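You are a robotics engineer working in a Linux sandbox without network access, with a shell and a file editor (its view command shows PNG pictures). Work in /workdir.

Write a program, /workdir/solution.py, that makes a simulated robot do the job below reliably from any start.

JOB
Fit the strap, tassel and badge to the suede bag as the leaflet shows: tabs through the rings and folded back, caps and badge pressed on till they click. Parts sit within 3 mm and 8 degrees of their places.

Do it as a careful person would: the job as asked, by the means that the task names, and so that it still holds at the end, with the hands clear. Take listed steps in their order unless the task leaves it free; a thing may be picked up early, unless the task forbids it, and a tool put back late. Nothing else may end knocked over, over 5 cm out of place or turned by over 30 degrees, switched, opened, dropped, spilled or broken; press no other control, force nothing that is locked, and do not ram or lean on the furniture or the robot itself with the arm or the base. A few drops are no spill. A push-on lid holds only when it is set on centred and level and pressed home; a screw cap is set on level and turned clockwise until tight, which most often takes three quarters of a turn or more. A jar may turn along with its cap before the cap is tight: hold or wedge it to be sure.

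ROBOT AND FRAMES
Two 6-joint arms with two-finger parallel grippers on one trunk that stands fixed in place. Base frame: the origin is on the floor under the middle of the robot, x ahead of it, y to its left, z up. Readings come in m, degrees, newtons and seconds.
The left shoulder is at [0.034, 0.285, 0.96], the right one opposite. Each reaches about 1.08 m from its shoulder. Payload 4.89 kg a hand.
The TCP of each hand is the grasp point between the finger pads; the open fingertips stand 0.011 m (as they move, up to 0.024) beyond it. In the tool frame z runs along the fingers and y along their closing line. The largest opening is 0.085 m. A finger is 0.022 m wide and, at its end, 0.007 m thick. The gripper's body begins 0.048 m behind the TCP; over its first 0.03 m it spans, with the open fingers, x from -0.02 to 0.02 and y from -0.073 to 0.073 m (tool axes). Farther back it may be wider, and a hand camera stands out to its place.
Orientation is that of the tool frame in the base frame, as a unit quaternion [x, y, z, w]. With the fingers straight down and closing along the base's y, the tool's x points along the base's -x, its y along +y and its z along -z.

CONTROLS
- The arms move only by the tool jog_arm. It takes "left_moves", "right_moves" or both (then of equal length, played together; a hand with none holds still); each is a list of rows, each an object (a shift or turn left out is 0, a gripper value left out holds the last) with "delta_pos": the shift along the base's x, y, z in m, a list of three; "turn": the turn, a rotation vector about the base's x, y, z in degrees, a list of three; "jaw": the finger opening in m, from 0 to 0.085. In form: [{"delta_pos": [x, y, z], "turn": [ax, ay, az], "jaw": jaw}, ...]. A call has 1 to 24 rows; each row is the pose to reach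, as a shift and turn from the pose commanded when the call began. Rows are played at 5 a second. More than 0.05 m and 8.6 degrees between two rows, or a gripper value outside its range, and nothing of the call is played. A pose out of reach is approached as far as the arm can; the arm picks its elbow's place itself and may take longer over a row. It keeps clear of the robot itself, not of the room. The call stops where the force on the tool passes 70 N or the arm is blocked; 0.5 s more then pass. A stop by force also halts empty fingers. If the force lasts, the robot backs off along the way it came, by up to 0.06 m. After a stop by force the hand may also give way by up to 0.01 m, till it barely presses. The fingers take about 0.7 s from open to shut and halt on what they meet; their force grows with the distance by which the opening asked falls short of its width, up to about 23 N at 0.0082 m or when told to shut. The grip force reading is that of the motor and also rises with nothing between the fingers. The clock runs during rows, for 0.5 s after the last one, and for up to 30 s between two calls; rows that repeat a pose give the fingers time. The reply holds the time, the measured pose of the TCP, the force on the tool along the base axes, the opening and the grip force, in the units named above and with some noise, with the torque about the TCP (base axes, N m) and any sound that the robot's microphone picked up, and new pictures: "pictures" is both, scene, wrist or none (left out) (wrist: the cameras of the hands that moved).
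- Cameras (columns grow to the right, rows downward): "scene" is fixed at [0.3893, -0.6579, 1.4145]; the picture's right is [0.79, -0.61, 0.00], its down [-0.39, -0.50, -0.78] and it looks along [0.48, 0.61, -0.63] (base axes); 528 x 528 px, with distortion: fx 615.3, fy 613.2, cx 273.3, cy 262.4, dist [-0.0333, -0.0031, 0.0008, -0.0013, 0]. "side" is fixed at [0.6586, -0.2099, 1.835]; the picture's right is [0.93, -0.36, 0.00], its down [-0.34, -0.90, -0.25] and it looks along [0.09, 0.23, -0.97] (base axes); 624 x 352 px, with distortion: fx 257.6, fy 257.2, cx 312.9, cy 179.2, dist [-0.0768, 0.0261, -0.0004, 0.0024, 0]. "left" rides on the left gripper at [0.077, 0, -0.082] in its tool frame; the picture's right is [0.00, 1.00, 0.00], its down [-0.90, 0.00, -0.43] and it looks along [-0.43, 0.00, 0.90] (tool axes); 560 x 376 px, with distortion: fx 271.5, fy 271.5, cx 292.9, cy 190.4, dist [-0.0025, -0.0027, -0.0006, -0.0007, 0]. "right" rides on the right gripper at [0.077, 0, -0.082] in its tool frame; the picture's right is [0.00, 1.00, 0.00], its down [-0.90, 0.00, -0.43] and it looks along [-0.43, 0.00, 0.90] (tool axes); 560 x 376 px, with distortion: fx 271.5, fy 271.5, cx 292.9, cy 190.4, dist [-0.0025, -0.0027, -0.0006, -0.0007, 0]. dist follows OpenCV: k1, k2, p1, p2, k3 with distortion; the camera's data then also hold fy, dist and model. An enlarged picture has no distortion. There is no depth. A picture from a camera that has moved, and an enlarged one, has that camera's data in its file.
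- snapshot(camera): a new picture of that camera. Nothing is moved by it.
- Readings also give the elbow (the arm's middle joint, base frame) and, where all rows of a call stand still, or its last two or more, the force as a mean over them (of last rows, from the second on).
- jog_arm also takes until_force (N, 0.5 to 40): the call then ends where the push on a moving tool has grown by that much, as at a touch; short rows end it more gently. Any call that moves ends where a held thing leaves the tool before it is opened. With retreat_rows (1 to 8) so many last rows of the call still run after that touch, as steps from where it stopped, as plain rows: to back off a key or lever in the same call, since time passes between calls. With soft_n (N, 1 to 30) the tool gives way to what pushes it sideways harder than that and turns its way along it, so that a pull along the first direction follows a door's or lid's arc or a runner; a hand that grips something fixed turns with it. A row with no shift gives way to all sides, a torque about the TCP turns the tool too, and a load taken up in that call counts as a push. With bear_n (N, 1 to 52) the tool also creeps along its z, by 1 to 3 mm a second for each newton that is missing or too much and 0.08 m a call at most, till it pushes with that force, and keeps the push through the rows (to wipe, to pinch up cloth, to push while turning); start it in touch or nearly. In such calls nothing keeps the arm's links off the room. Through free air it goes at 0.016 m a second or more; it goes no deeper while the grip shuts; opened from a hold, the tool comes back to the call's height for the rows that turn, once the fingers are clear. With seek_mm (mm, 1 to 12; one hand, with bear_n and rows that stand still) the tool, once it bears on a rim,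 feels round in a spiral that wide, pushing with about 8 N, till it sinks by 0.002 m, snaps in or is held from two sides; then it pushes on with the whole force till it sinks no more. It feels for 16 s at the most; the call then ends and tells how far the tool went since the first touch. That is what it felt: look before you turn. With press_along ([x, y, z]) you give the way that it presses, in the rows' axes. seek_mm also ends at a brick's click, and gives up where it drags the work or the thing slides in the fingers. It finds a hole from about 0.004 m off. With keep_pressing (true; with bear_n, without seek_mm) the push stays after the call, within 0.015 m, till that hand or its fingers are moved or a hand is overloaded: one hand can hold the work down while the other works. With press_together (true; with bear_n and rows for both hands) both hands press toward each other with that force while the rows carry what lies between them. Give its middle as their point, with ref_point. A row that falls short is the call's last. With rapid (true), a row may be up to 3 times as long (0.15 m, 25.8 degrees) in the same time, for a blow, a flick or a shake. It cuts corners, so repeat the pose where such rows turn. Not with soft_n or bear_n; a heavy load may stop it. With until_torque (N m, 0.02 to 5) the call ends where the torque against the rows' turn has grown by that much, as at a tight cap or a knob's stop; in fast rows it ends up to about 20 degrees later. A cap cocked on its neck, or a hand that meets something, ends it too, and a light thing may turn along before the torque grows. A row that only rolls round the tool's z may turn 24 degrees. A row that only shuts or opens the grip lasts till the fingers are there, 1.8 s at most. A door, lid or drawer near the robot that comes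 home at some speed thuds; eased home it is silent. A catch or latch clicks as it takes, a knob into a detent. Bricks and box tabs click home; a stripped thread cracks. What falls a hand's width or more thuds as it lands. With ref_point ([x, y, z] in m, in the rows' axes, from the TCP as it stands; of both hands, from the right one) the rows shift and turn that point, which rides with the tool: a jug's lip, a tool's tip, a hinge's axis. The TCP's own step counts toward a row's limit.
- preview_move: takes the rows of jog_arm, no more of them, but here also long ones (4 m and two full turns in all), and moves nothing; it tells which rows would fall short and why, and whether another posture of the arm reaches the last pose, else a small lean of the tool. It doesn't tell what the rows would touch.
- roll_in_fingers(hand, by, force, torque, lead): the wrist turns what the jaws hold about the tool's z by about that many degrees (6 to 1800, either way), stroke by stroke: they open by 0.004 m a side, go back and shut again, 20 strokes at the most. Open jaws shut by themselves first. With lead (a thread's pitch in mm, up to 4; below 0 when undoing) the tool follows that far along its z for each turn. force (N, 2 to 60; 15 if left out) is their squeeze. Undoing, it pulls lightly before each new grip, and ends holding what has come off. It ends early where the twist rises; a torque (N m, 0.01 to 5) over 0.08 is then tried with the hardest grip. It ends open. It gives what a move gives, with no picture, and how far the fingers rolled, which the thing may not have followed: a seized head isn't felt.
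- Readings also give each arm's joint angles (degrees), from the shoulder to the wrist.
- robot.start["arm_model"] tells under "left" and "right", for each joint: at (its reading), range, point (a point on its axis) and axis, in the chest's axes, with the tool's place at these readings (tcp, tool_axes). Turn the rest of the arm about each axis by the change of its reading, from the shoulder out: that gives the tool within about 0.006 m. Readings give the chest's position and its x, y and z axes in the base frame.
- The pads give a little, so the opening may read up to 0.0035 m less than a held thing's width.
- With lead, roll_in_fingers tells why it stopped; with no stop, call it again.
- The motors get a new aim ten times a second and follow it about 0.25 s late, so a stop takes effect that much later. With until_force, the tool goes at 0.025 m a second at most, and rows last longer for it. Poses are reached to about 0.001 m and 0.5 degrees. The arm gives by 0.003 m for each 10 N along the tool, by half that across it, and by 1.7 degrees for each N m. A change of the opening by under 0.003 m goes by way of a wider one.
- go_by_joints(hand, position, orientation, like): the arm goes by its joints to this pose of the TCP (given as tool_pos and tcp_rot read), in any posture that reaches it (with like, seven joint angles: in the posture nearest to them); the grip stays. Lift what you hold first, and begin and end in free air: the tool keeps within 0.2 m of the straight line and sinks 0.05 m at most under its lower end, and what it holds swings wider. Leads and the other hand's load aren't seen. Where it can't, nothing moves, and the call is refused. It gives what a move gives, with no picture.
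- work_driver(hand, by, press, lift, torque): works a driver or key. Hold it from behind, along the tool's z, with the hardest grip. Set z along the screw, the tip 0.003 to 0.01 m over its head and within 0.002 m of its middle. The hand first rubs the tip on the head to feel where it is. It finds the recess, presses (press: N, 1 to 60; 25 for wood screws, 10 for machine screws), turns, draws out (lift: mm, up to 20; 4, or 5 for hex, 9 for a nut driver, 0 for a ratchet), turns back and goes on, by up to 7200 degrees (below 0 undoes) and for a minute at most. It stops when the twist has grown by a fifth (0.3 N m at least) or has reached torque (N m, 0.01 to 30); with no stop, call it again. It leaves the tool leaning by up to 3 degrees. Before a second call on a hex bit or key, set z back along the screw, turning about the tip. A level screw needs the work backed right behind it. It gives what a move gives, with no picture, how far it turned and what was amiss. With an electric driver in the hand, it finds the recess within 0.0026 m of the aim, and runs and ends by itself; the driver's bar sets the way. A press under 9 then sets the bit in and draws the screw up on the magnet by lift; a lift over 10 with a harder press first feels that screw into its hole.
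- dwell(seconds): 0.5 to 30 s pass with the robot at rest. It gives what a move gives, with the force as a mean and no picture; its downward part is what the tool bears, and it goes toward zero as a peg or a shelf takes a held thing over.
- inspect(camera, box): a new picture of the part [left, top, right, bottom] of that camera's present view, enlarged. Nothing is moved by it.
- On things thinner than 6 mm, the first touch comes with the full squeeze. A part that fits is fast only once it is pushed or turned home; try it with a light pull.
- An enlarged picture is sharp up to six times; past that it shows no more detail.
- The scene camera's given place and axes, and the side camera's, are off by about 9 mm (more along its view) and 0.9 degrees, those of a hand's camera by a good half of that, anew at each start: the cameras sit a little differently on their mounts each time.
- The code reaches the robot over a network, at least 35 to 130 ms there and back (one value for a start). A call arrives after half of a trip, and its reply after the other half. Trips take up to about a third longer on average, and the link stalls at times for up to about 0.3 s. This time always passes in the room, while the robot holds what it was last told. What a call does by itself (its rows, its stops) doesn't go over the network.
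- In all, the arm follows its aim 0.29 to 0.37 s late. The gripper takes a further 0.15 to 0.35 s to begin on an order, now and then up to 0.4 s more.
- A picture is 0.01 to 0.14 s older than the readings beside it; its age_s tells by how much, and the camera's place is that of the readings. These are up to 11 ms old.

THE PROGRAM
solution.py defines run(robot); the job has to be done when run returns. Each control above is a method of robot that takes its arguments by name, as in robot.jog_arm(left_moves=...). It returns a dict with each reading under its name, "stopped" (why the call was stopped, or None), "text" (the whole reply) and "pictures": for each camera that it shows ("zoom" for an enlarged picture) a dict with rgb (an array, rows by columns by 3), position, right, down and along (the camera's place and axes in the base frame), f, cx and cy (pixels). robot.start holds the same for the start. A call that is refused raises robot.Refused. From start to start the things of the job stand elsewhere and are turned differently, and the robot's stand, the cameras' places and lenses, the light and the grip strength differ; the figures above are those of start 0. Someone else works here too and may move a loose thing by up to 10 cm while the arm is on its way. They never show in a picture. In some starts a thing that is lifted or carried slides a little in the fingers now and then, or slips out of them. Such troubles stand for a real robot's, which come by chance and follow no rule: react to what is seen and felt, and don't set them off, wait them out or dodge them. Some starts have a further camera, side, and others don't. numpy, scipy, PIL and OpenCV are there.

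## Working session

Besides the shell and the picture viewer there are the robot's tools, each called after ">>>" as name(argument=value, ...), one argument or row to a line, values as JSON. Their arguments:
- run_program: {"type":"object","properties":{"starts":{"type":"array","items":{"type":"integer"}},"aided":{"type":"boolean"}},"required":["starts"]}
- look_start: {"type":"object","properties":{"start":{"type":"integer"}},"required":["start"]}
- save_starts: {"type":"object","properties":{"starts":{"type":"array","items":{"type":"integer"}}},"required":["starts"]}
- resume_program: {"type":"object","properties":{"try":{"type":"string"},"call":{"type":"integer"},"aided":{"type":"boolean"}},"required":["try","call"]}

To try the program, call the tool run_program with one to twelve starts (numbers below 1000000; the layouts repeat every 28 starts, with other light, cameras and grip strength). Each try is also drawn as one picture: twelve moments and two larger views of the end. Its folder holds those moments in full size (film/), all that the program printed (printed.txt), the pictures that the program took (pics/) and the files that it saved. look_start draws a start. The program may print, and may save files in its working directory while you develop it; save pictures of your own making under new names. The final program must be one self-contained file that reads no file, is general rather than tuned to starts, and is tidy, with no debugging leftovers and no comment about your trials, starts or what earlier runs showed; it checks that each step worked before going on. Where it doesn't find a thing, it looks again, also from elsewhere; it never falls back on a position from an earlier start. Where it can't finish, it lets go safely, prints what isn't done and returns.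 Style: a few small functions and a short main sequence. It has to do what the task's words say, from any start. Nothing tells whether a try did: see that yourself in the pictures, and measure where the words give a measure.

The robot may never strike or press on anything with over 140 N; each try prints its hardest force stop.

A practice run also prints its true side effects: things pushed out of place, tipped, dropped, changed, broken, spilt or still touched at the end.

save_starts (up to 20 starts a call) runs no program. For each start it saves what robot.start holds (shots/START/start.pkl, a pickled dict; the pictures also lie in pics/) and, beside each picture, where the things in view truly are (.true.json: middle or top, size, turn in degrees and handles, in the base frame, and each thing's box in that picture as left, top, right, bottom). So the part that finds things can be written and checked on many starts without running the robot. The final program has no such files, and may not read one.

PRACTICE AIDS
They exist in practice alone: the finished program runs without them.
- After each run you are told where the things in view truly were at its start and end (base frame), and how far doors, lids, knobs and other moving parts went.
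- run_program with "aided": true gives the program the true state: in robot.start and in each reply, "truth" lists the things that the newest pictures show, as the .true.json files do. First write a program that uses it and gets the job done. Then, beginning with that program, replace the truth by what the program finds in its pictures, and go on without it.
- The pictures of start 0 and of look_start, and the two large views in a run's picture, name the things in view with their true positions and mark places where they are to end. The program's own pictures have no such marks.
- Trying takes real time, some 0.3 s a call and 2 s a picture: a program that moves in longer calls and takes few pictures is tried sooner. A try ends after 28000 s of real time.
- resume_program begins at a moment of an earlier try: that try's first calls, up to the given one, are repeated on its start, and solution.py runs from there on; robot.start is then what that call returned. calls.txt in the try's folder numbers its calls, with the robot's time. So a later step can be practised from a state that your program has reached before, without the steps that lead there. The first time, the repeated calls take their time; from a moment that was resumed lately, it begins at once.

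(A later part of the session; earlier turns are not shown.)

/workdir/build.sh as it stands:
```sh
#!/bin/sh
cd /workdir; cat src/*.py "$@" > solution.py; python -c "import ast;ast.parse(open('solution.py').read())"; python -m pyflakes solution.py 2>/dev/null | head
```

>>> run_program(
  starts=[153,154,155,156,157,158,159,160,161,162,163,164],
)

```text
start 153: the program ran to its end; ended at 943 s after 578 calls; force stops 0; side effects: none; picture: runs/040_start153/film.png
truly, at the start (base frame, m): tan suede bag middle [0.779, -0.132, 0.775], turned -5.0 degrees; red tassel middle [0.613, -0.496, 0.747], turned -143.0 degrees; strap ring middle [0.745, 0.264, 0.745], turned -111.0 degrees; strap ring middle [0.63, 0.175, 0.756], turned 17.0 degrees; rivet cap middle [0.915, -0.53, 0.745], turned -115.0 degrees; rivet cap middle [0.77, -0.665, 0.745], turned -9.0 degrees; rivet cap middle [0.843, -0.385, 0.745], turned 152.0 degrees; rivet cap middle [0.631, -0.571, 0.745], turned -67.0 degrees; rivet cap middle [0.749, -0.453, 0.754], turned -9.0 degrees; brass badge middle [0.78, -0.57, 0.761], turned -90.0 degrees; left leather tab middle [0.695, -0.055, 0.831], turned to 0.0 degrees (shut 90.0, open 0.0); rivet board middle [0.768, -0.52, 0.749], turned -90.0 degrees; middle leather tab middle [0.781, -0.108, 0.821], turned to -0.0 degrees (shut 90.0, open 0.0); looped shoulder strap middle [0.78, 0.147, 0.749], its own corners [[0.755, 0.247, 0.745], [0.625, 0.158, 0.766], [0.631, 0.16, 0.743], [0.764, 0.27, 0.745]], 91% lying open; right leather tab middle [0.875, -0.069, 0.831], turned to 0.0 degrees (shut 90.0, open 0.0)
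truly, at the end (base frame, m): tan suede bag middle [0.736, -0.097, 0.775], turned 0.0 degrees; red tassel middle [0.736, -0.108, 0.803], turned -180.0 degrees; strap ring middle [0.645, 0.0, 0.801], turned 1.0 degrees; strap ring middle [0.826, 0.0, 0.801], turned -2.0 degrees; rivet cap middle [0.826, -0.069, 0.81], turned -27.0 degrees; rivet cap middle [0.826, -0.047, 0.81], turned 64.0 degrees; rivet cap middle [0.646, -0.07, 0.81], turned -113.0 degrees; rivet cap middle [0.736, -0.048, 0.81], turned 132.0 degrees; rivet cap middle [0.646, -0.048, 0.81], turned 34.0 degrees; brass badge middle [0.811, -0.138, 0.8], turned 0.0 degrees
truly, parts that move: left leather tab turns from 90 (shut) to 0 (open) degrees: 0 at the start, 0 to 90 on the way, 90 at the end; middle leather tab turns from 90 (shut) to 0 (open) degrees: -0 at the start, -0.5 to 90 on the way, 90 at the end; right leather tab turns from 90 (shut) to 0 (open) degrees: 0 at the start, 0 to 90 on the way, 89.9 at the end
hang the strap: the strap ring did not pass from hand to hand
press on the badge: the badge slipped out of the fingers
Strap, tassel and badge are fitted.

start 154: the program ran to its end; ended at 883 s after 530 calls; force stops 0; side effects: none; picture: runs/040_start154/film.png
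truly, at the start (base frame, m): tan suede bag middle [0.862, -0.067, 0.775], turned 3.0 degrees; red tassel middle [0.765, -0.529, 0.747], turned -85.0 degrees; strap ring middle [0.668, 0.304, 0.745], turned -63.0 degrees; strap ring middle [0.665, 0.144, 0.746], turned -94.0 degrees; rivet cap middle [0.856, -0.23, 0.745], turned 49.0 degrees; rivet cap middle [0.947, -0.426, 0.754], turned 40.0 degrees; rivet cap middle [0.931, -0.246, 0.745], turned -79.0 degrees; rivet cap middle [0.893, -0.256, 0.745], turned 69.0 degrees; rivet cap middle [0.748, -0.449, 0.754], turned -19.0 degrees; brass badge middle [0.845, -0.414, 0.761], turned -91.0 degrees; left leather tab middle [0.769, -0.001, 0.831], turned to 0.0 degrees (shut 90.0, open 0.0); rivet board middle [0.833, -0.364, 0.749], turned -91.0 degrees; looped shoulder strap middle [0.615, 0.244, 0.699], its own corners [[0.688, 0.301, 0.745], [0.649, 0.157, 0.746], [0.648, 0.133, 0.746], [0.677, 0.322, 0.745]], 68% lying open; middle leather tab middle [0.861, -0.043, 0.821], turned to -0.0 degrees (shut 90.0, open 0.0)
truly, at the end (base frame, m): tan suede bag middle [0.773, -0.029, 0.775], turned 1.0 degrees; red tassel middle [0.773, -0.04, 0.803], turned -179.0 degrees; strap ring middle [0.683, 0.066, 0.801], turned 2.0 degrees; strap ring middle [0.862, 0.069, 0.801], turned -1.0 degrees; rivet cap middle [0.863, -0.001, 0.81], turned 77.0 degrees; rivet cap middle [0.772, 0.019, 0.81], turned 75.0 degrees; rivet cap middle [0.683, -0.003, 0.81], turned 138.0 degrees; rivet cap middle [0.862, 0.021, 0.81], turned 48.0 degrees; rivet cap middle [0.682, 0.019, 0.81], turned 41.0 degrees; brass badge middle [0.848, -0.07, 0.8], turned 0.0 degrees
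truly, parts that move: left leather tab turns from 90 (shut) to 0 (open) degrees: 0 at the start, 0 to 90 on the way, 89.9 at the end; middle leather tab turns from 90 (shut) to 0 (open) degrees: -0 at the start, -0.2 to 90 on the way, 90 at the end; right leather tab turns from 90 (shut) to 0 (open) degrees: 0 at the start, 0 to 90 on the way, 90 at the end
Strap, tassel and badge are fitted.

start 155: the program ran to its end; ended at 803 s after 485 calls; force stops 0; side effects: none; picture: runs/040_start155/film.png
truly, at the start (base frame, m): tan suede bag middle [0.74, -0.094, 0.775], turned -83.0 degrees; red tassel middle [0.904, -0.328, 0.753], turned -60.0 degrees; strap ring middle [0.668, 0.412, 0.745], turned -148.0 degrees; strap ring middle [0.731, 0.267, 0.745], turned -76.0 degrees; rivet cap middle [0.92, -0.223, 0.745], turned -159.0 degrees; rivet cap middle [0.753, -0.556, 0.745], turned -76.0 degrees; rivet cap middle [0.656, -0.442, 0.754], turned -58.0 degrees; rivet cap middle [0.87, -0.488, 0.754], turned -171.0 degrees; rivet cap middle [0.781, -0.386, 0.763], turned -92.0 degrees; brass badge middle [0.774, -0.47, 0.761], turned -92.0 degrees; left leather tab middle [0.798, 0.004, 0.831], turned to 0.0 degrees (shut 90.0, open 0.0); rivet board middle [0.763, -0.42, 0.749], turned -92.0 degrees; middle leather tab middle [0.764, -0.091, 0.821], turned to -0.0 degrees (shut 90.0, open 0.0); right leather tab middle [0.821, -0.175, 0.831], turned to 0.0 degrees (shut 90.0, open 0.0)
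truly, at the end (base frame, m): tan suede bag middle [0.737, -0.08, 0.775], turned 0.0 degrees; red tassel middle [0.737, -0.091, 0.803], turned -179.0 degrees; strap ring middle [0.646, 0.017, 0.801], turned 0.0 degrees; strap ring middle [0.827, 0.018, 0.801], turned -2.0 degrees; rivet cap middle [0.827, -0.052, 0.81], turned -87.0 degrees; rivet cap middle [0.737, -0.031, 0.81], turned -31.0 degrees; rivet cap middle [0.827, -0.03, 0.81], turned -1.0 degrees; rivet cap middle [0.647, -0.052, 0.81], turned 118.0 degrees; rivet cap middle [0.647, -0.03, 0.81], turned -51.0 degrees; brass badge middle [0.812, -0.121, 0.8], turned 0.0 degrees
truly, parts that move: left leather tab turns from 90 (shut) to 0 (open) degrees: 0 at the start, 0 to 90 on the way, 90 at the end; middle leather tab turns from 90 (shut) to 0 (open) degrees: -0 at the start, -0.4 to 90 on the way, 90 at the end; right leather tab turns from 90 (shut) to 0 (open) degrees: 0 at the start, 0 to 90 on the way, 90 at the end
Strap, tassel and badge are fitted.

start 156: the program ran to its end; ended at 963 s after 586 calls; force stops 0; side effects: none; picture: runs/040_start156/film.png
truly, at the start (base frame, m): tan suede bag middle [0.809, 0.029, 0.775], turned 1.0 degrees; red tassel middle [0.644, -0.297, 0.756], turned 100.0 degrees; strap ring middle [0.686, 0.354, 0.745], turned 169.0 degrees; strap ring middle [0.699, 0.261, 0.745], turned -100.0 degrees; rivet cap middle [0.913, -0.323, 0.745], turned 134.0 degrees; rivet cap middle [0.849, -0.181, 0.745], turned -68.0 degrees; rivet cap middle [0.677, -0.48, 0.745], turned -105.0 degrees; rivet cap middle [0.666, -0.405, 0.754], turned 28.0 degrees; rivet cap middle [0.593, -0.158, 0.745], turned 146.0 degrees; brass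 badge middle [0.74, -0.419, 0.761], turned -88.0 degrees; left leather tab middle [0.718, 0.097, 0.831], turned to 0.0 degrees (shut 90.0, open 0.0); rivet board middle [0.726, -0.369, 0.749], turned -88.0 degrees; middle leather tab middle [0.809, 0.053, 0.821], turned to -0.0 degrees (shut 90.0, open 0.0); looped shoulder strap middle [0.755, 0.256, 0.752], its own corners [[0.671, 0.34, 0.745], [0.716, 0.27, 0.746], [0.712, 0.247, 0.746], [0.695, 0.336, 0.745]], 77% lying open; right leather tab middle [0.898, 0.101, 0.831], turned to 0.0 degrees (shut 90.0, open 0.0)
truly, at the end (base frame, m): tan suede bag middle [0.761, 0.048, 0.775], turned 1.0 degrees; red tassel middle [0.761, 0.038, 0.803], turned -179.0 degrees; strap ring middle [0.67, 0.145, 0.801], turned 1.0 degrees; strap ring middle [0.852, 0.146, 0.801], turned -5.0 degrees; rivet cap middle [0.671, 0.097, 0.81], turned -163.0 degrees; rivet cap middle [0.671, 0.075, 0.81], turned -98.0 degrees; rivet cap middle [0.851, 0.099, 0.81], turned 25.0 degrees; rivet cap middle [0.761, 0.097, 0.81], turned 13.0 degrees; rivet cap middle [0.851, 0.077, 0.81], turned 179.0 degrees; brass badge middle [0.837, 0.008, 0.8], turned 1.0 degrees; looped shoulder strap middle [0.764, 0.275, 0.768], its own corners [[0.682, 0.161, 0.8], [0.841, 0.163, 0.8], [0.865, 0.161, 0.8], [0.658, 0.161, 0.8]], 94% lying open; rivet board middle [0.726, -0.369, 0.749], turned -88.0 degrees
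truly, parts that move: left leather tab turns from 90 (shut) to 0 (open) degrees: 0 at the start, 0 to 90 on the way, 90 at the end; middle leather tab turns from 90 (shut) to 0 (open) degrees: -0 at the start, -0.3 to 90 on the way, 90 at the end; right leather tab turns from 90 (shut) to 0 (open) degrees: 0 at the start, 0 to 90 on the way, 89.9 at the end
press on cap 2 of the left-hand tab: the cap did not click
Strap, tassel and badge are fitted.

start 157: the program ran to its end; ended at 833 s after 525 calls; force stops 0; side effects: none; picture: runs/040_start157/film.png
truly, at the start (base frame, m): tan suede bag middle [0.815, 0.099, 0.775], turned 117.0 degrees; red tassel middle [0.671, -0.222, 0.751], turned -1.0 degrees; strap ring middle [0.754, 0.502, 0.745], turned -156.0 degrees; strap ring middle [0.727, 0.384, 0.745], turned 146.0 degrees; rivet cap middle [0.701, -0.34, 0.747], turned -169.0 degrees; rivet cap middle [0.986, -0.118, 0.745], turned -61.0 degrees; rivet cap middle [0.795, -0.123, 0.754], turned -36.0 degrees; rivet cap middle [0.792, -0.342, 0.747], turned 173.0 degrees; rivet cap middle [0.901, -0.34, 0.745], turned 78.0 degrees; brass badge middle [0.81, -0.264, 0.761], turned -93.0 degrees; right leather tab middle [0.711, 0.147, 0.831], turned to 0.0 degrees (shut 90.0, open 0.0); rivet board middle [0.801, -0.213, 0.749], turned -93.0 degrees; middle leather tab middle [0.793, 0.087, 0.821], turned to -0.0 degrees (shut 90.0, open 0.0); left leather tab middle [0.794, -0.014, 0.831], turned to 0.0 degrees (shut 90.0, open 0.0); looped shoulder strap middle [0.745, 0.324, 0.75], its own corners [[0.75, 0.483, 0.745], [0.728, 0.364, 0.745], [0.708, 0.377, 0.745], [0.772, 0.492, 0.745]], 89% lying open
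truly, at the end (base frame, m): tan suede bag middle [0.758, 0.032, 0.775], turned 0.0 degrees; red tassel middle [0.758, 0.021, 0.803], turned -180.0 degrees; strap ring middle [0.667, 0.129, 0.801], turned 0.0 degrees; strap ring middle [0.848, 0.128, 0.801], turned -1.0 degrees; rivet cap middle [0.758, 0.08, 0.81], turned -111.0 degrees; rivet cap middle [0.848, 0.081, 0.81], turned -46.0 degrees; rivet cap middle [0.848, 0.059, 0.81], turned 150.0 degrees; rivet cap middle [0.668, 0.059, 0.81], turned -132.0 degrees; rivet cap middle [0.668, 0.081, 0.81], turned 96.0 degrees; brass badge middle [0.833, -0.01, 0.8], turned 0.0 degrees; looped shoulder strap middle [0.759, 0.26, 0.77], its own corners [[0.679, 0.145, 0.8], [0.836, 0.144, 0.8], [0.86, 0.144, 0.8], [0.655, 0.144, 0.8]], 96% lying open
truly, parts that move: right leather tab turns from 90 (shut) to 0 (open) degrees: 0 at the start, 0 to 90 on the way, 90 at the end; middle leather tab turns from 90 (shut) to 0 (open) degrees: -0 at the start, -0.1 to 90 on the way, 90 at the end; left leather tab turns from 90 (shut) to 0 (open) degrees: 0 at the start, 0 to 90 on the way, 90 at the end
Strap, tassel and badge are fitted.

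start 158: the program ran to its end; ended at 768 s after 457 calls; force stops 0; side effects: none; picture: runs/040_start158/film.png
truly, at the start (base frame, m): tan suede bag middle [0.765, 0.051, 0.775], turned 168.0 degrees; red tassel middle [0.709, -0.37, 0.756], turned 5.0 degrees; strap ring middle [0.815, 0.498, 0.745], turned -93.0 degrees; strap ring middle [0.696, 0.353, 0.745], turned -37.0 degrees; rivet cap middle [0.936, -0.205, 0.745], turned 85.0 degrees; rivet cap middle [0.74, -0.452, 0.745], turned 164.0 degrees; rivet cap middle [0.606, -0.289, 0.745], turned -142.0 degrees; rivet cap middle [0.831, -0.475, 0.745], turned -12.0 degrees; rivet cap middle [0.599, -0.167, 0.745], turned -84.0 degrees; brass badge middle [0.796, -0.327, 0.761], turned -76.0 degrees; rivet board middle [0.772, -0.282, 0.749], turned -76.0 degrees; right leather tab middle [0.662, 0.0, 0.831], turned to 0.0 degrees (shut 90.0, open 0.0); left leather tab middle [0.838, -0.037, 0.831], turned to 0.0 degrees (shut 90.0, open 0.0); middle leather tab middle [0.76, 0.027, 0.821], turned to -0.0 degrees (shut 90.0, open 0.0)
truly, at the end (base frame, m): tan suede bag middle [0.744, 0.059, 0.775], turned 0.0 degrees; red tassel middle [0.744, 0.047, 0.803], turned -179.0 degrees; strap ring middle [0.656, 0.156, 0.801], turned 2.0 degrees; strap ring middle [0.835, 0.154, 0.801], turned -4.0 degrees; rivet cap middle [0.654, 0.087, 0.81], turned 122.0 degrees; rivet cap middle [0.834, 0.108, 0.81], turned -157.0 degrees; rivet cap middle [0.744, 0.108, 0.81], turned -124.0 degrees; rivet cap middle [0.834, 0.086, 0.81], turned 36.0 degrees; rivet cap middle [0.654, 0.109, 0.81], turned -57.0 degrees; brass badge middle [0.819, 0.017, 0.8], turned 0.0 degrees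; looped shoulder strap middle [0.747, 0.286, 0.769], its own corners [[0.667, 0.173, 0.8], [0.824, 0.171, 0.8], [0.848, 0.169, 0.8], [0.643, 0.172, 0.8]], 97% lying open
truly, parts that move: right leather tab turns from 90 (shut) to 0 (open) degrees: 0 at the start, 0 to 90 on the way, 89.9 at the end; left leather tab turns from 90 (shut) to 0 (open) degrees: 0 at the start, 0 to 90 on the way, 89.9 at the end; middle leather tab turns from 90 (shut) to 0 (open) degrees: -0 at the start, -0.1 to 90 on the way, 90 at the end
press on the badge: the badge slipped out of the fingers
Strap, tassel and badge are fitted.

start 159: the program ran to its end; ended at 823 s after 495 calls; force stops 0; side effects: none; picture: runs/040_start159/film.png
truly, at the start (base frame, m): tan suede bag middle [0.844, 0.136, 0.775], turned -169.0 degrees; red tassel middle [0.783, -0.055, 0.747], turned -89.0 degrees; strap ring middle [0.741, 0.538, 0.756], turned 61.0 degrees; strap ring middle [0.7, 0.41, 0.745], turned -113.0 degrees; rivet cap middle [0.78, -0.334, 0.745], turned -159.0 degrees; rivet cap middle [0.8, -0.153, 0.754], turned 29.0 degrees; rivet cap middle [0.867, -0.241, 0.745], turned -127.0 degrees; rivet cap middle [0.661, -0.206, 0.754], turned -34.0 degrees; rivet cap middle [0.772, -0.369, 0.745], turned -19.0 degrees; brass badge middle [0.747, -0.256, 0.761], turned -91.0 degrees; right leather tab middle [0.769, 0.05, 0.831], turned to 0.0 degrees (shut 90.0, open 0.0); middle leather tab middle [0.849, 0.112, 0.821], turned to -0.0 degrees (shut 90.0, open 0.0); rivet board middle [0.736, -0.206, 0.749], turned -91.0 degrees; looped shoulder strap middle [0.839, 0.419, 0.752], its own corners [[0.746, 0.524, 0.743], [0.72, 0.415, 0.746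], [0.71, 0.393, 0.746], [0.744, 0.521, 0.766]], 75% lying open; left leather tab middle [0.945, 0.083, 0.831], turned to 0.0 degrees (shut 90.0, open 0.0)
truly, at the end (base frame, m): tan suede bag middle [0.706, 0.131, 0.775], turned 1.0 degrees; red tassel middle [0.706, 0.12, 0.803], turned -180.0 degrees; strap ring middle [0.616, 0.227, 0.801], turned 1.0 degrees; strap ring middle [0.794, 0.229, 0.801], turned -1.0 degrees; rivet cap middle [0.796, 0.159, 0.81], turned -106.0 degrees; rivet cap middle [0.616, 0.18, 0.81], turned 123.0 degrees; rivet cap middle [0.616, 0.158, 0.81], turned -178.0 degrees; rivet cap middle [0.796, 0.181, 0.81], turned -7.0 degrees; rivet cap middle [0.706, 0.18, 0.81], turned 18.0 degrees; brass badge middle [0.782, 0.09, 0.8], turned 0.0 degrees; left leather tab middle [0.616, 0.173, 0.803], turned to 90.0 degrees (shut 90.0, open 0.0); looped shoulder strap middle [0.703, 0.357, 0.767], its own corners [[0.627, 0.244, 0.8], [0.783, 0.245, 0.8], [0.807, 0.244, 0.8], [0.603, 0.243, 0.8]], 98% lying open; middle leather tab middle [0.706, 0.174, 0.803], turned to 90.0 degrees (shut 90.0, open 0.0)
truly, parts that move: right leather tab turns from 90 (shut) to 0 (open) degrees: 0 at the start, 0 to 90 on the way, 89.7 at the end; middle leather tab turns from 90 (shut) to 0 (open) degrees: -0 at the start, -0.7 to 90 on the way, 90 at the end; left leather tab turns from 90 (shut) to 0 (open) degrees: 0 at the start, 0 to 90 on the way, 90 at the end
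Strap, tassel and badge are fitted.

start 160: the program ran to its end; ended at 1134 s after 650 calls; force stops 0; side effects: none; picture: runs/040_start160/film.png
truly, at the start (base frame, m): tan suede bag middle [0.866, -0.11, 0.775], turned -95.0 degrees; red tassel middle [0.777, -0.53, 0.756], turned -105.0 degrees; strap ring middle [0.784, 0.279, 0.745], turned -119.0 degrees; strap ring middle [0.755, 0.13, 0.745], turned -28.0 degrees; rivet cap middle [0.758, -0.351, 0.745], turned 32.0 degrees; rivet cap middle [1.009, -0.38, 0.745], turned -79.0 degrees; rivet cap middle [0.975, -0.299, 0.745], turned 69.0 degrees; rivet cap middle [0.711, -0.103, 0.745], turned 79.0 degrees; rivet cap middle [0.725, -0.308, 0.745], turned -20.0 degrees; brass badge middle [0.868, -0.504, 0.761], turned -86.0 degrees; looped shoulder strap middle [0.86, 0.194, 0.75], its own corners [[0.792, 0.26, 0.746], [0.752, 0.15, 0.745], [0.773, 0.139, 0.746], [0.804, 0.282, 0.746]], 81% lying open
truly, at the end (base frame, m): tan suede bag middle [0.784, -0.058, 0.775], turned 21.0 degrees; red tassel middle [0.787, -0.069, 0.803], turned -160.0 degrees; strap ring middle [0.666, 0.0, 0.801], turned 22.0 degrees; strap ring middle [0.836, 0.065, 0.801], turned 18.0 degrees; rivet cap middle [0.682, -0.043, 0.81], turned 56.0 degrees; rivet cap middle [0.767, -0.012, 0.81], turned -55.0 degrees; rivet cap middle [0.851, 0.02, 0.81], turned 89.0 degrees; rivet cap middle [0.69, -0.064, 0.81], turned 22.0 degrees; rivet cap middle [0.858, 0.0, 0.81], turned 43.0 degrees; brass badge middle [0.869, -0.07, 0.8], turned 20.0 degrees
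truly, parts that move: middle leather tab turns from 90 (shut) to 0 (open) degrees: -0 at the start, -0.6 to 90 on the way, 90 at the end; left leather tab turns from 90 (shut) to 0 (open) degrees: 0 at the start, -5.7 to 90 on the way, 89.9 at the end; right leather tab turns from 90 (shut) to 0 (open) degrees: 0 at the start, 0 to 90 on the way, 89.9 at the end
hang the strap: the strap ring is no longer where it was
hang the strap: the strap ring does not sit well in the fingers
hang the strap: the strap ring slipped out of the fingers
Strap, tassel and badge are fitted.

start 161: the program ran to its end; ended at 870 s after 559 calls; force stops 0; side effects: none; picture: runs/040_start161/film.png
truly, at the start (base frame, m): tan suede bag middle [0.801, 0.1, 0.775], turned -90.0 degrees; red tassel middle [0.814, -0.41, 0.747], turned -25.0 degrees; strap ring middle [0.72, 0.42, 0.745], turned -45.0 degrees; strap ring middle [0.791, 0.317, 0.745], turned -71.0 degrees; rivet cap middle [0.944, 0.018, 0.745], turned 34.0 degrees; rivet cap middle [0.959, -0.03, 0.745], turned 152.0 degrees; rivet cap middle [0.687, -0.226, 0.745], turned 174.0 degrees; rivet cap middle [0.657, 0.084, 0.745], turned 129.0 degrees; rivet cap middle [0.922, -0.1, 0.745], turned -84.0 degrees; brass badge middle [0.83, -0.27, 0.761], turned -90.0 degrees; middle leather tab middle [0.825, 0.1, 0.821], turned to -0.0 degrees (shut 90.0, open 0.0); left leather tab middle [0.871, 0.19, 0.831], turned to 0.0 degrees (shut 90.0, open 0.0)
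truly, at the end (base frame, m): tan suede bag middle [0.781, 0.037, 0.775], turned -10.0 degrees; red tassel middle [0.778, 0.026, 0.803], turned 171.0 degrees; strap ring middle [0.708, 0.149, 0.801], turned -10.0 degrees; strap ring middle [0.886, 0.117, 0.801], turned -13.0 degrees; rivet cap middle [0.789, 0.085, 0.81], turned 18.0 degrees; rivet cap middle [0.697, 0.079, 0.81], turned -168.0 degrees; rivet cap middle [0.701, 0.101, 0.81], turned -137.0 degrees; rivet cap middle [0.878, 0.07, 0.81], turned 115.0 degrees; rivet cap middle [0.874, 0.049, 0.81], turned -56.0 degrees; brass badge middle [0.848, -0.017, 0.8], turned -10.0 degrees
truly, parts that move: middle leather tab turns from 90 (shut) to 0 (open) degrees: -0 at the start, -0.7 to 90 on the way, 90 at the end; left leather tab turns from 90 (shut) to 0 (open) degrees: 0 at the start, 0 to 90 on the way, 90 at the end; right leather tab turns from 90 (shut) to 0 (open) degrees: 0 at the start, 0 to 90 on the way, 89.9 at the end
press on cap 1 of the left-hand tab: the cap is no longer where it was
press on the cap of the middle tab: the cap is no longer where it was
Strap, tassel and badge are fitted.

start 162: the program ran to its end; ended at 816 s after 509 calls; force stops 0; side effects: none; picture: runs/040_start162/film.png
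truly, at the start (base frame, m): tan suede bag middle [0.867, 0.026, 0.775], turned 7.0 degrees; red tassel middle [1.056, -0.231, 0.747], turned 147.0 degrees; strap ring middle [0.77, 0.329, 0.745], turned -69.0 degrees; strap ring middle [0.776, 0.203, 0.745], turned -94.0 degrees; rivet cap middle [0.852, -0.148, 0.745], turned 126.0 degrees; rivet cap middle [0.678, -0.33, 0.745], turned -76.0 degrees; rivet cap middle [0.652, -0.162, 0.745], turned -57.0 degrees; rivet cap middle [0.667, -0.297, 0.747], turned -95.0 degrees; rivet cap middle [0.659, -0.234, 0.745], turned -147.0 degrees; brass badge middle [0.83, -0.32, 0.761], turned -90.0 degrees; left leather tab middle [0.77, 0.086, 0.831], turned to 0.0 degrees (shut 90.0, open 0.0); middle leather tab middle [0.864, 0.051, 0.821], turned to -0.0 degrees (shut 90.0, open 0.0); right leather tab middle [0.948, 0.107, 0.831], turned to 0.0 degrees (shut 90.0, open 0.0); looped shoulder strap middle [0.905, 0.285, 0.749], its own corners [[0.789, 0.323, 0.745], [0.793, 0.214, 0.745], [0.791, 0.19, 0.745], [0.781, 0.346, 0.745]], 92% lying open; rivet board middle [0.818, -0.27, 0.749], turned -90.0 degrees
truly, at the end (base frame, m): tan suede bag middle [0.777, 0.017, 0.775], turned 1.0 degrees; red tassel middle [0.777, 0.005, 0.803], turned -179.0 degrees; strap ring middle [0.686, 0.113, 0.801], turned 0.0 degrees; strap ring middle [0.867, 0.115, 0.801], turned -2.0 degrees; rivet cap middle [0.686, 0.066, 0.81], turned 140.0 degrees; rivet cap middle [0.776, 0.066, 0.81], turned 27.0 degrees; rivet cap middle [0.687, 0.044, 0.81], turned -6.0 degrees; rivet cap middle [0.866, 0.068, 0.81], turned -110.0 degrees; rivet cap middle [0.867, 0.046, 0.81], turned -121.0 degrees; brass badge middle [0.852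, -0.023, 0.8], turned 0.0 degrees
truly, parts that move: left leather tab turns from 90 (shut) to 0 (open) degrees: 0 at the start, 0 to 90 on the way, 89.8 at the end; middle leather tab turns from 90 (shut) to 0 (open) degrees: -0 at the start, -0.9 to 90 on the way, 90 at the end; right leather tab turns from 90 (shut) to 0 (open) degrees: 0 at the start, 0 to 90 on the way, 89.9 at the end
hang the tassel: the tassel slipped out of the fingers
Strap, tassel and badge are fitted.

start 163: the program ran to its end; ended at 775 s after 442 calls; force stops 0; side effects: none; picture: runs/040_start163/film.png
truly, at the start (base frame, m): tan suede bag middle [0.729, 0.093, 0.775], turned -87.0 degrees; red tassel middle [0.652, -0.231, 0.756], turned 145.0 degrees; strap ring middle [0.656, 0.371, 0.745], turned -62.0 degrees; strap ring middle [0.736, 0.319, 0.745], turned -87.0 degrees; rivet cap middle [0.775, -0.347, 0.745], turned -127.0 degrees; rivet cap middle [0.817, -0.19, 0.754], turned 87.0 degrees; rivet cap middle [0.916, -0.22, 0.745], turned -49.0 degrees; rivet cap middle [0.885, 0.002, 0.745], turned -2.0 degrees; rivet cap middle [0.949, -0.262, 0.745], turned -44.0 degrees; brass badge middle [0.721, -0.257, 0.761], turned -92.0 degrees; middle leather tab middle [0.753, 0.094, 0.821], turned to -0.0 degrees (shut 90.0, open 0.0); left leather tab middle [0.795, 0.186, 0.831], turned to 0.0 degrees (shut 90.0, open 0.0); rivet board middle [0.711, -0.207, 0.749], turned -92.0 degrees; right leather tab middle [0.803, 0.006, 0.831], turned to 0.0 degrees (shut 90.0, open 0.0)
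truly, at the end (base frame, m): tan suede bag middle [0.731, 0.081, 0.775], turned 0.0 degrees; red tassel middle [0.73, 0.069, 0.803], turned -180.0 degrees; strap ring middle [0.642, 0.177, 0.801], turned 3.0 degrees; strap ring middle [0.821, 0.178, 0.801], turned 0.0 degrees; rivet cap middle [0.641, 0.108, 0.81], turned -42.0 degrees; rivet cap middle [0.641, 0.13, 0.81], turned 138.0 degrees; rivet cap middle [0.821, 0.108, 0.81], turned -1.0 degrees; rivet cap middle [0.821, 0.13, 0.81], turned 13.0 degrees; rivet cap middle [0.731, 0.129, 0.81], turned -7.0 degrees; brass badge middle [0.806, 0.039, 0.8], turned 0.0 degrees; looped shoulder strap middle [0.73, 0.309, 0.769], its own corners [[0.653, 0.193, 0.8], [0.809, 0.195, 0.8], [0.833, 0.194, 0.8], [0.629, 0.192, 0.8]], 100% lying open; left leather tab middle [0.641, 0.123, 0.803], turned to 89.9 degrees (shut 90.0, open 0.0)
truly, parts that move: middle leather tab turns from 90 (shut) to 0 (open) degrees: -0 at the start, -0.4 to 90 on the way, 90 at the end; left leather tab turns from 90 (shut) to 0 (open) degrees: 0 at the start, 0 to 90 on the way, 89.9 at the end; right leather tab turns from 90 (shut) to 0 (open) degrees: 0 at the start, 0 to 90 on the way, 90 at the end
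lay out the bag: the cap is no longer where it was
Strap, tassel and badge are fitted.

start 164: the program ran to its end; ended at 793 s after 479 calls; force stops 0; side effects: none; picture: runs/040_start164/film.png
truly, at the start (base frame, m): tan suede bag middle [0.843, 0.036, 0.775], turned 7.0 degrees; red tassel middle [0.666, -0.312, 0.756], turned -4.0 degrees; strap ring middle [0.86, 0.453, 0.757], turned -60.0 degrees; strap ring middle [0.706, 0.23, 0.745], turned -70.0 degrees; rivet cap middle [0.905, -0.2, 0.745], turned -163.0 degrees; rivet cap middle [0.784, -0.46, 0.745], turned 72.0 degrees; rivet cap middle [0.855, -0.465, 0.745], turned 162.0 degrees; rivet cap middle [0.907, -0.246, 0.745], turned -178.0 degrees; rivet cap middle [0.765, -0.223, 0.754], turned 64.0 degrees; brass badge middle [0.73, -0.363, 0.761], turned -93.0 degrees; left leather tab middle [0.745, 0.095, 0.831], turned to 0.0 degrees (shut 90.0, open 0.0); middle leather tab middle [0.84, 0.061, 0.821], turned to -0.0 degrees (shut 90.0, open 0.0); rivet board middle [0.72, -0.312, 0.749], turned -93.0 degrees; right leather tab middle [0.924, 0.117, 0.831], turned to 0.0 degrees (shut 90.0, open 0.0)
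truly, at the end (base frame, m): tan suede bag middle [0.744, 0.063, 0.775], turned 0.0 degrees; red tassel middle [0.744, 0.051, 0.803], turned -180.0 degrees; strap ring middle [0.653, 0.16, 0.801], turned 0.0 degrees; strap ring middle [0.834, 0.161, 0.801], turned -2.0 degrees; rivet cap middle [0.654, 0.09, 0.81], turned -108.0 degrees; rivet cap middle [0.654, 0.112, 0.81], turned 132.0 degrees; rivet cap middle [0.834, 0.091, 0.81], turned -137.0 degrees; rivet cap middle [0.834, 0.113, 0.81], turned -147.0 degrees; rivet cap middle [0.744, 0.112, 0.81], turned 84.0 degrees; brass badge middle [0.82, 0.022, 0.8], turned 1.0 degrees; looped shoulder strap middle [0.745, 0.292, 0.77], its own corners [[0.665, 0.176, 0.8], [0.823, 0.177, 0.8], [0.847, 0.177, 0.8], [0.641, 0.176, 0.8]], 98% lying open; rivet board middle [0.72, -0.312, 0.749], turned -93.0 degrees
truly, parts that move: left leather tab turns from 90 (shut) to 0 (open) degrees: 0 at the start, 0 to 90 on the way, 90 at the end; middle leather tab turns from 90 (shut) to 0 (open) degrees: -0 at the start, -0.3 to 90 on the way, 90 at the end; right leather tab turns from 90 (shut) to 0 (open) degrees: 0 at the start, 0 to 90 on the way, 90 at the end
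Strap, tassel and badge are fitted.
```

```bash
cd /workdir && md5sum solution.py && cp solution.py /tmp/sol_final.py && ./build.sh && md5sum solution.py && wc -l solution.py && grep -n -i -E "open\(|truth|start [0-9]|trial|debug|imwrite|np\.save|pickle" solution.py | head
```

```text
22a305367d915e7492061b4d161ecbe5  solution.py
22a305367d915e7492061b4d161ecbe5  solution.py
2048 solution.py
```

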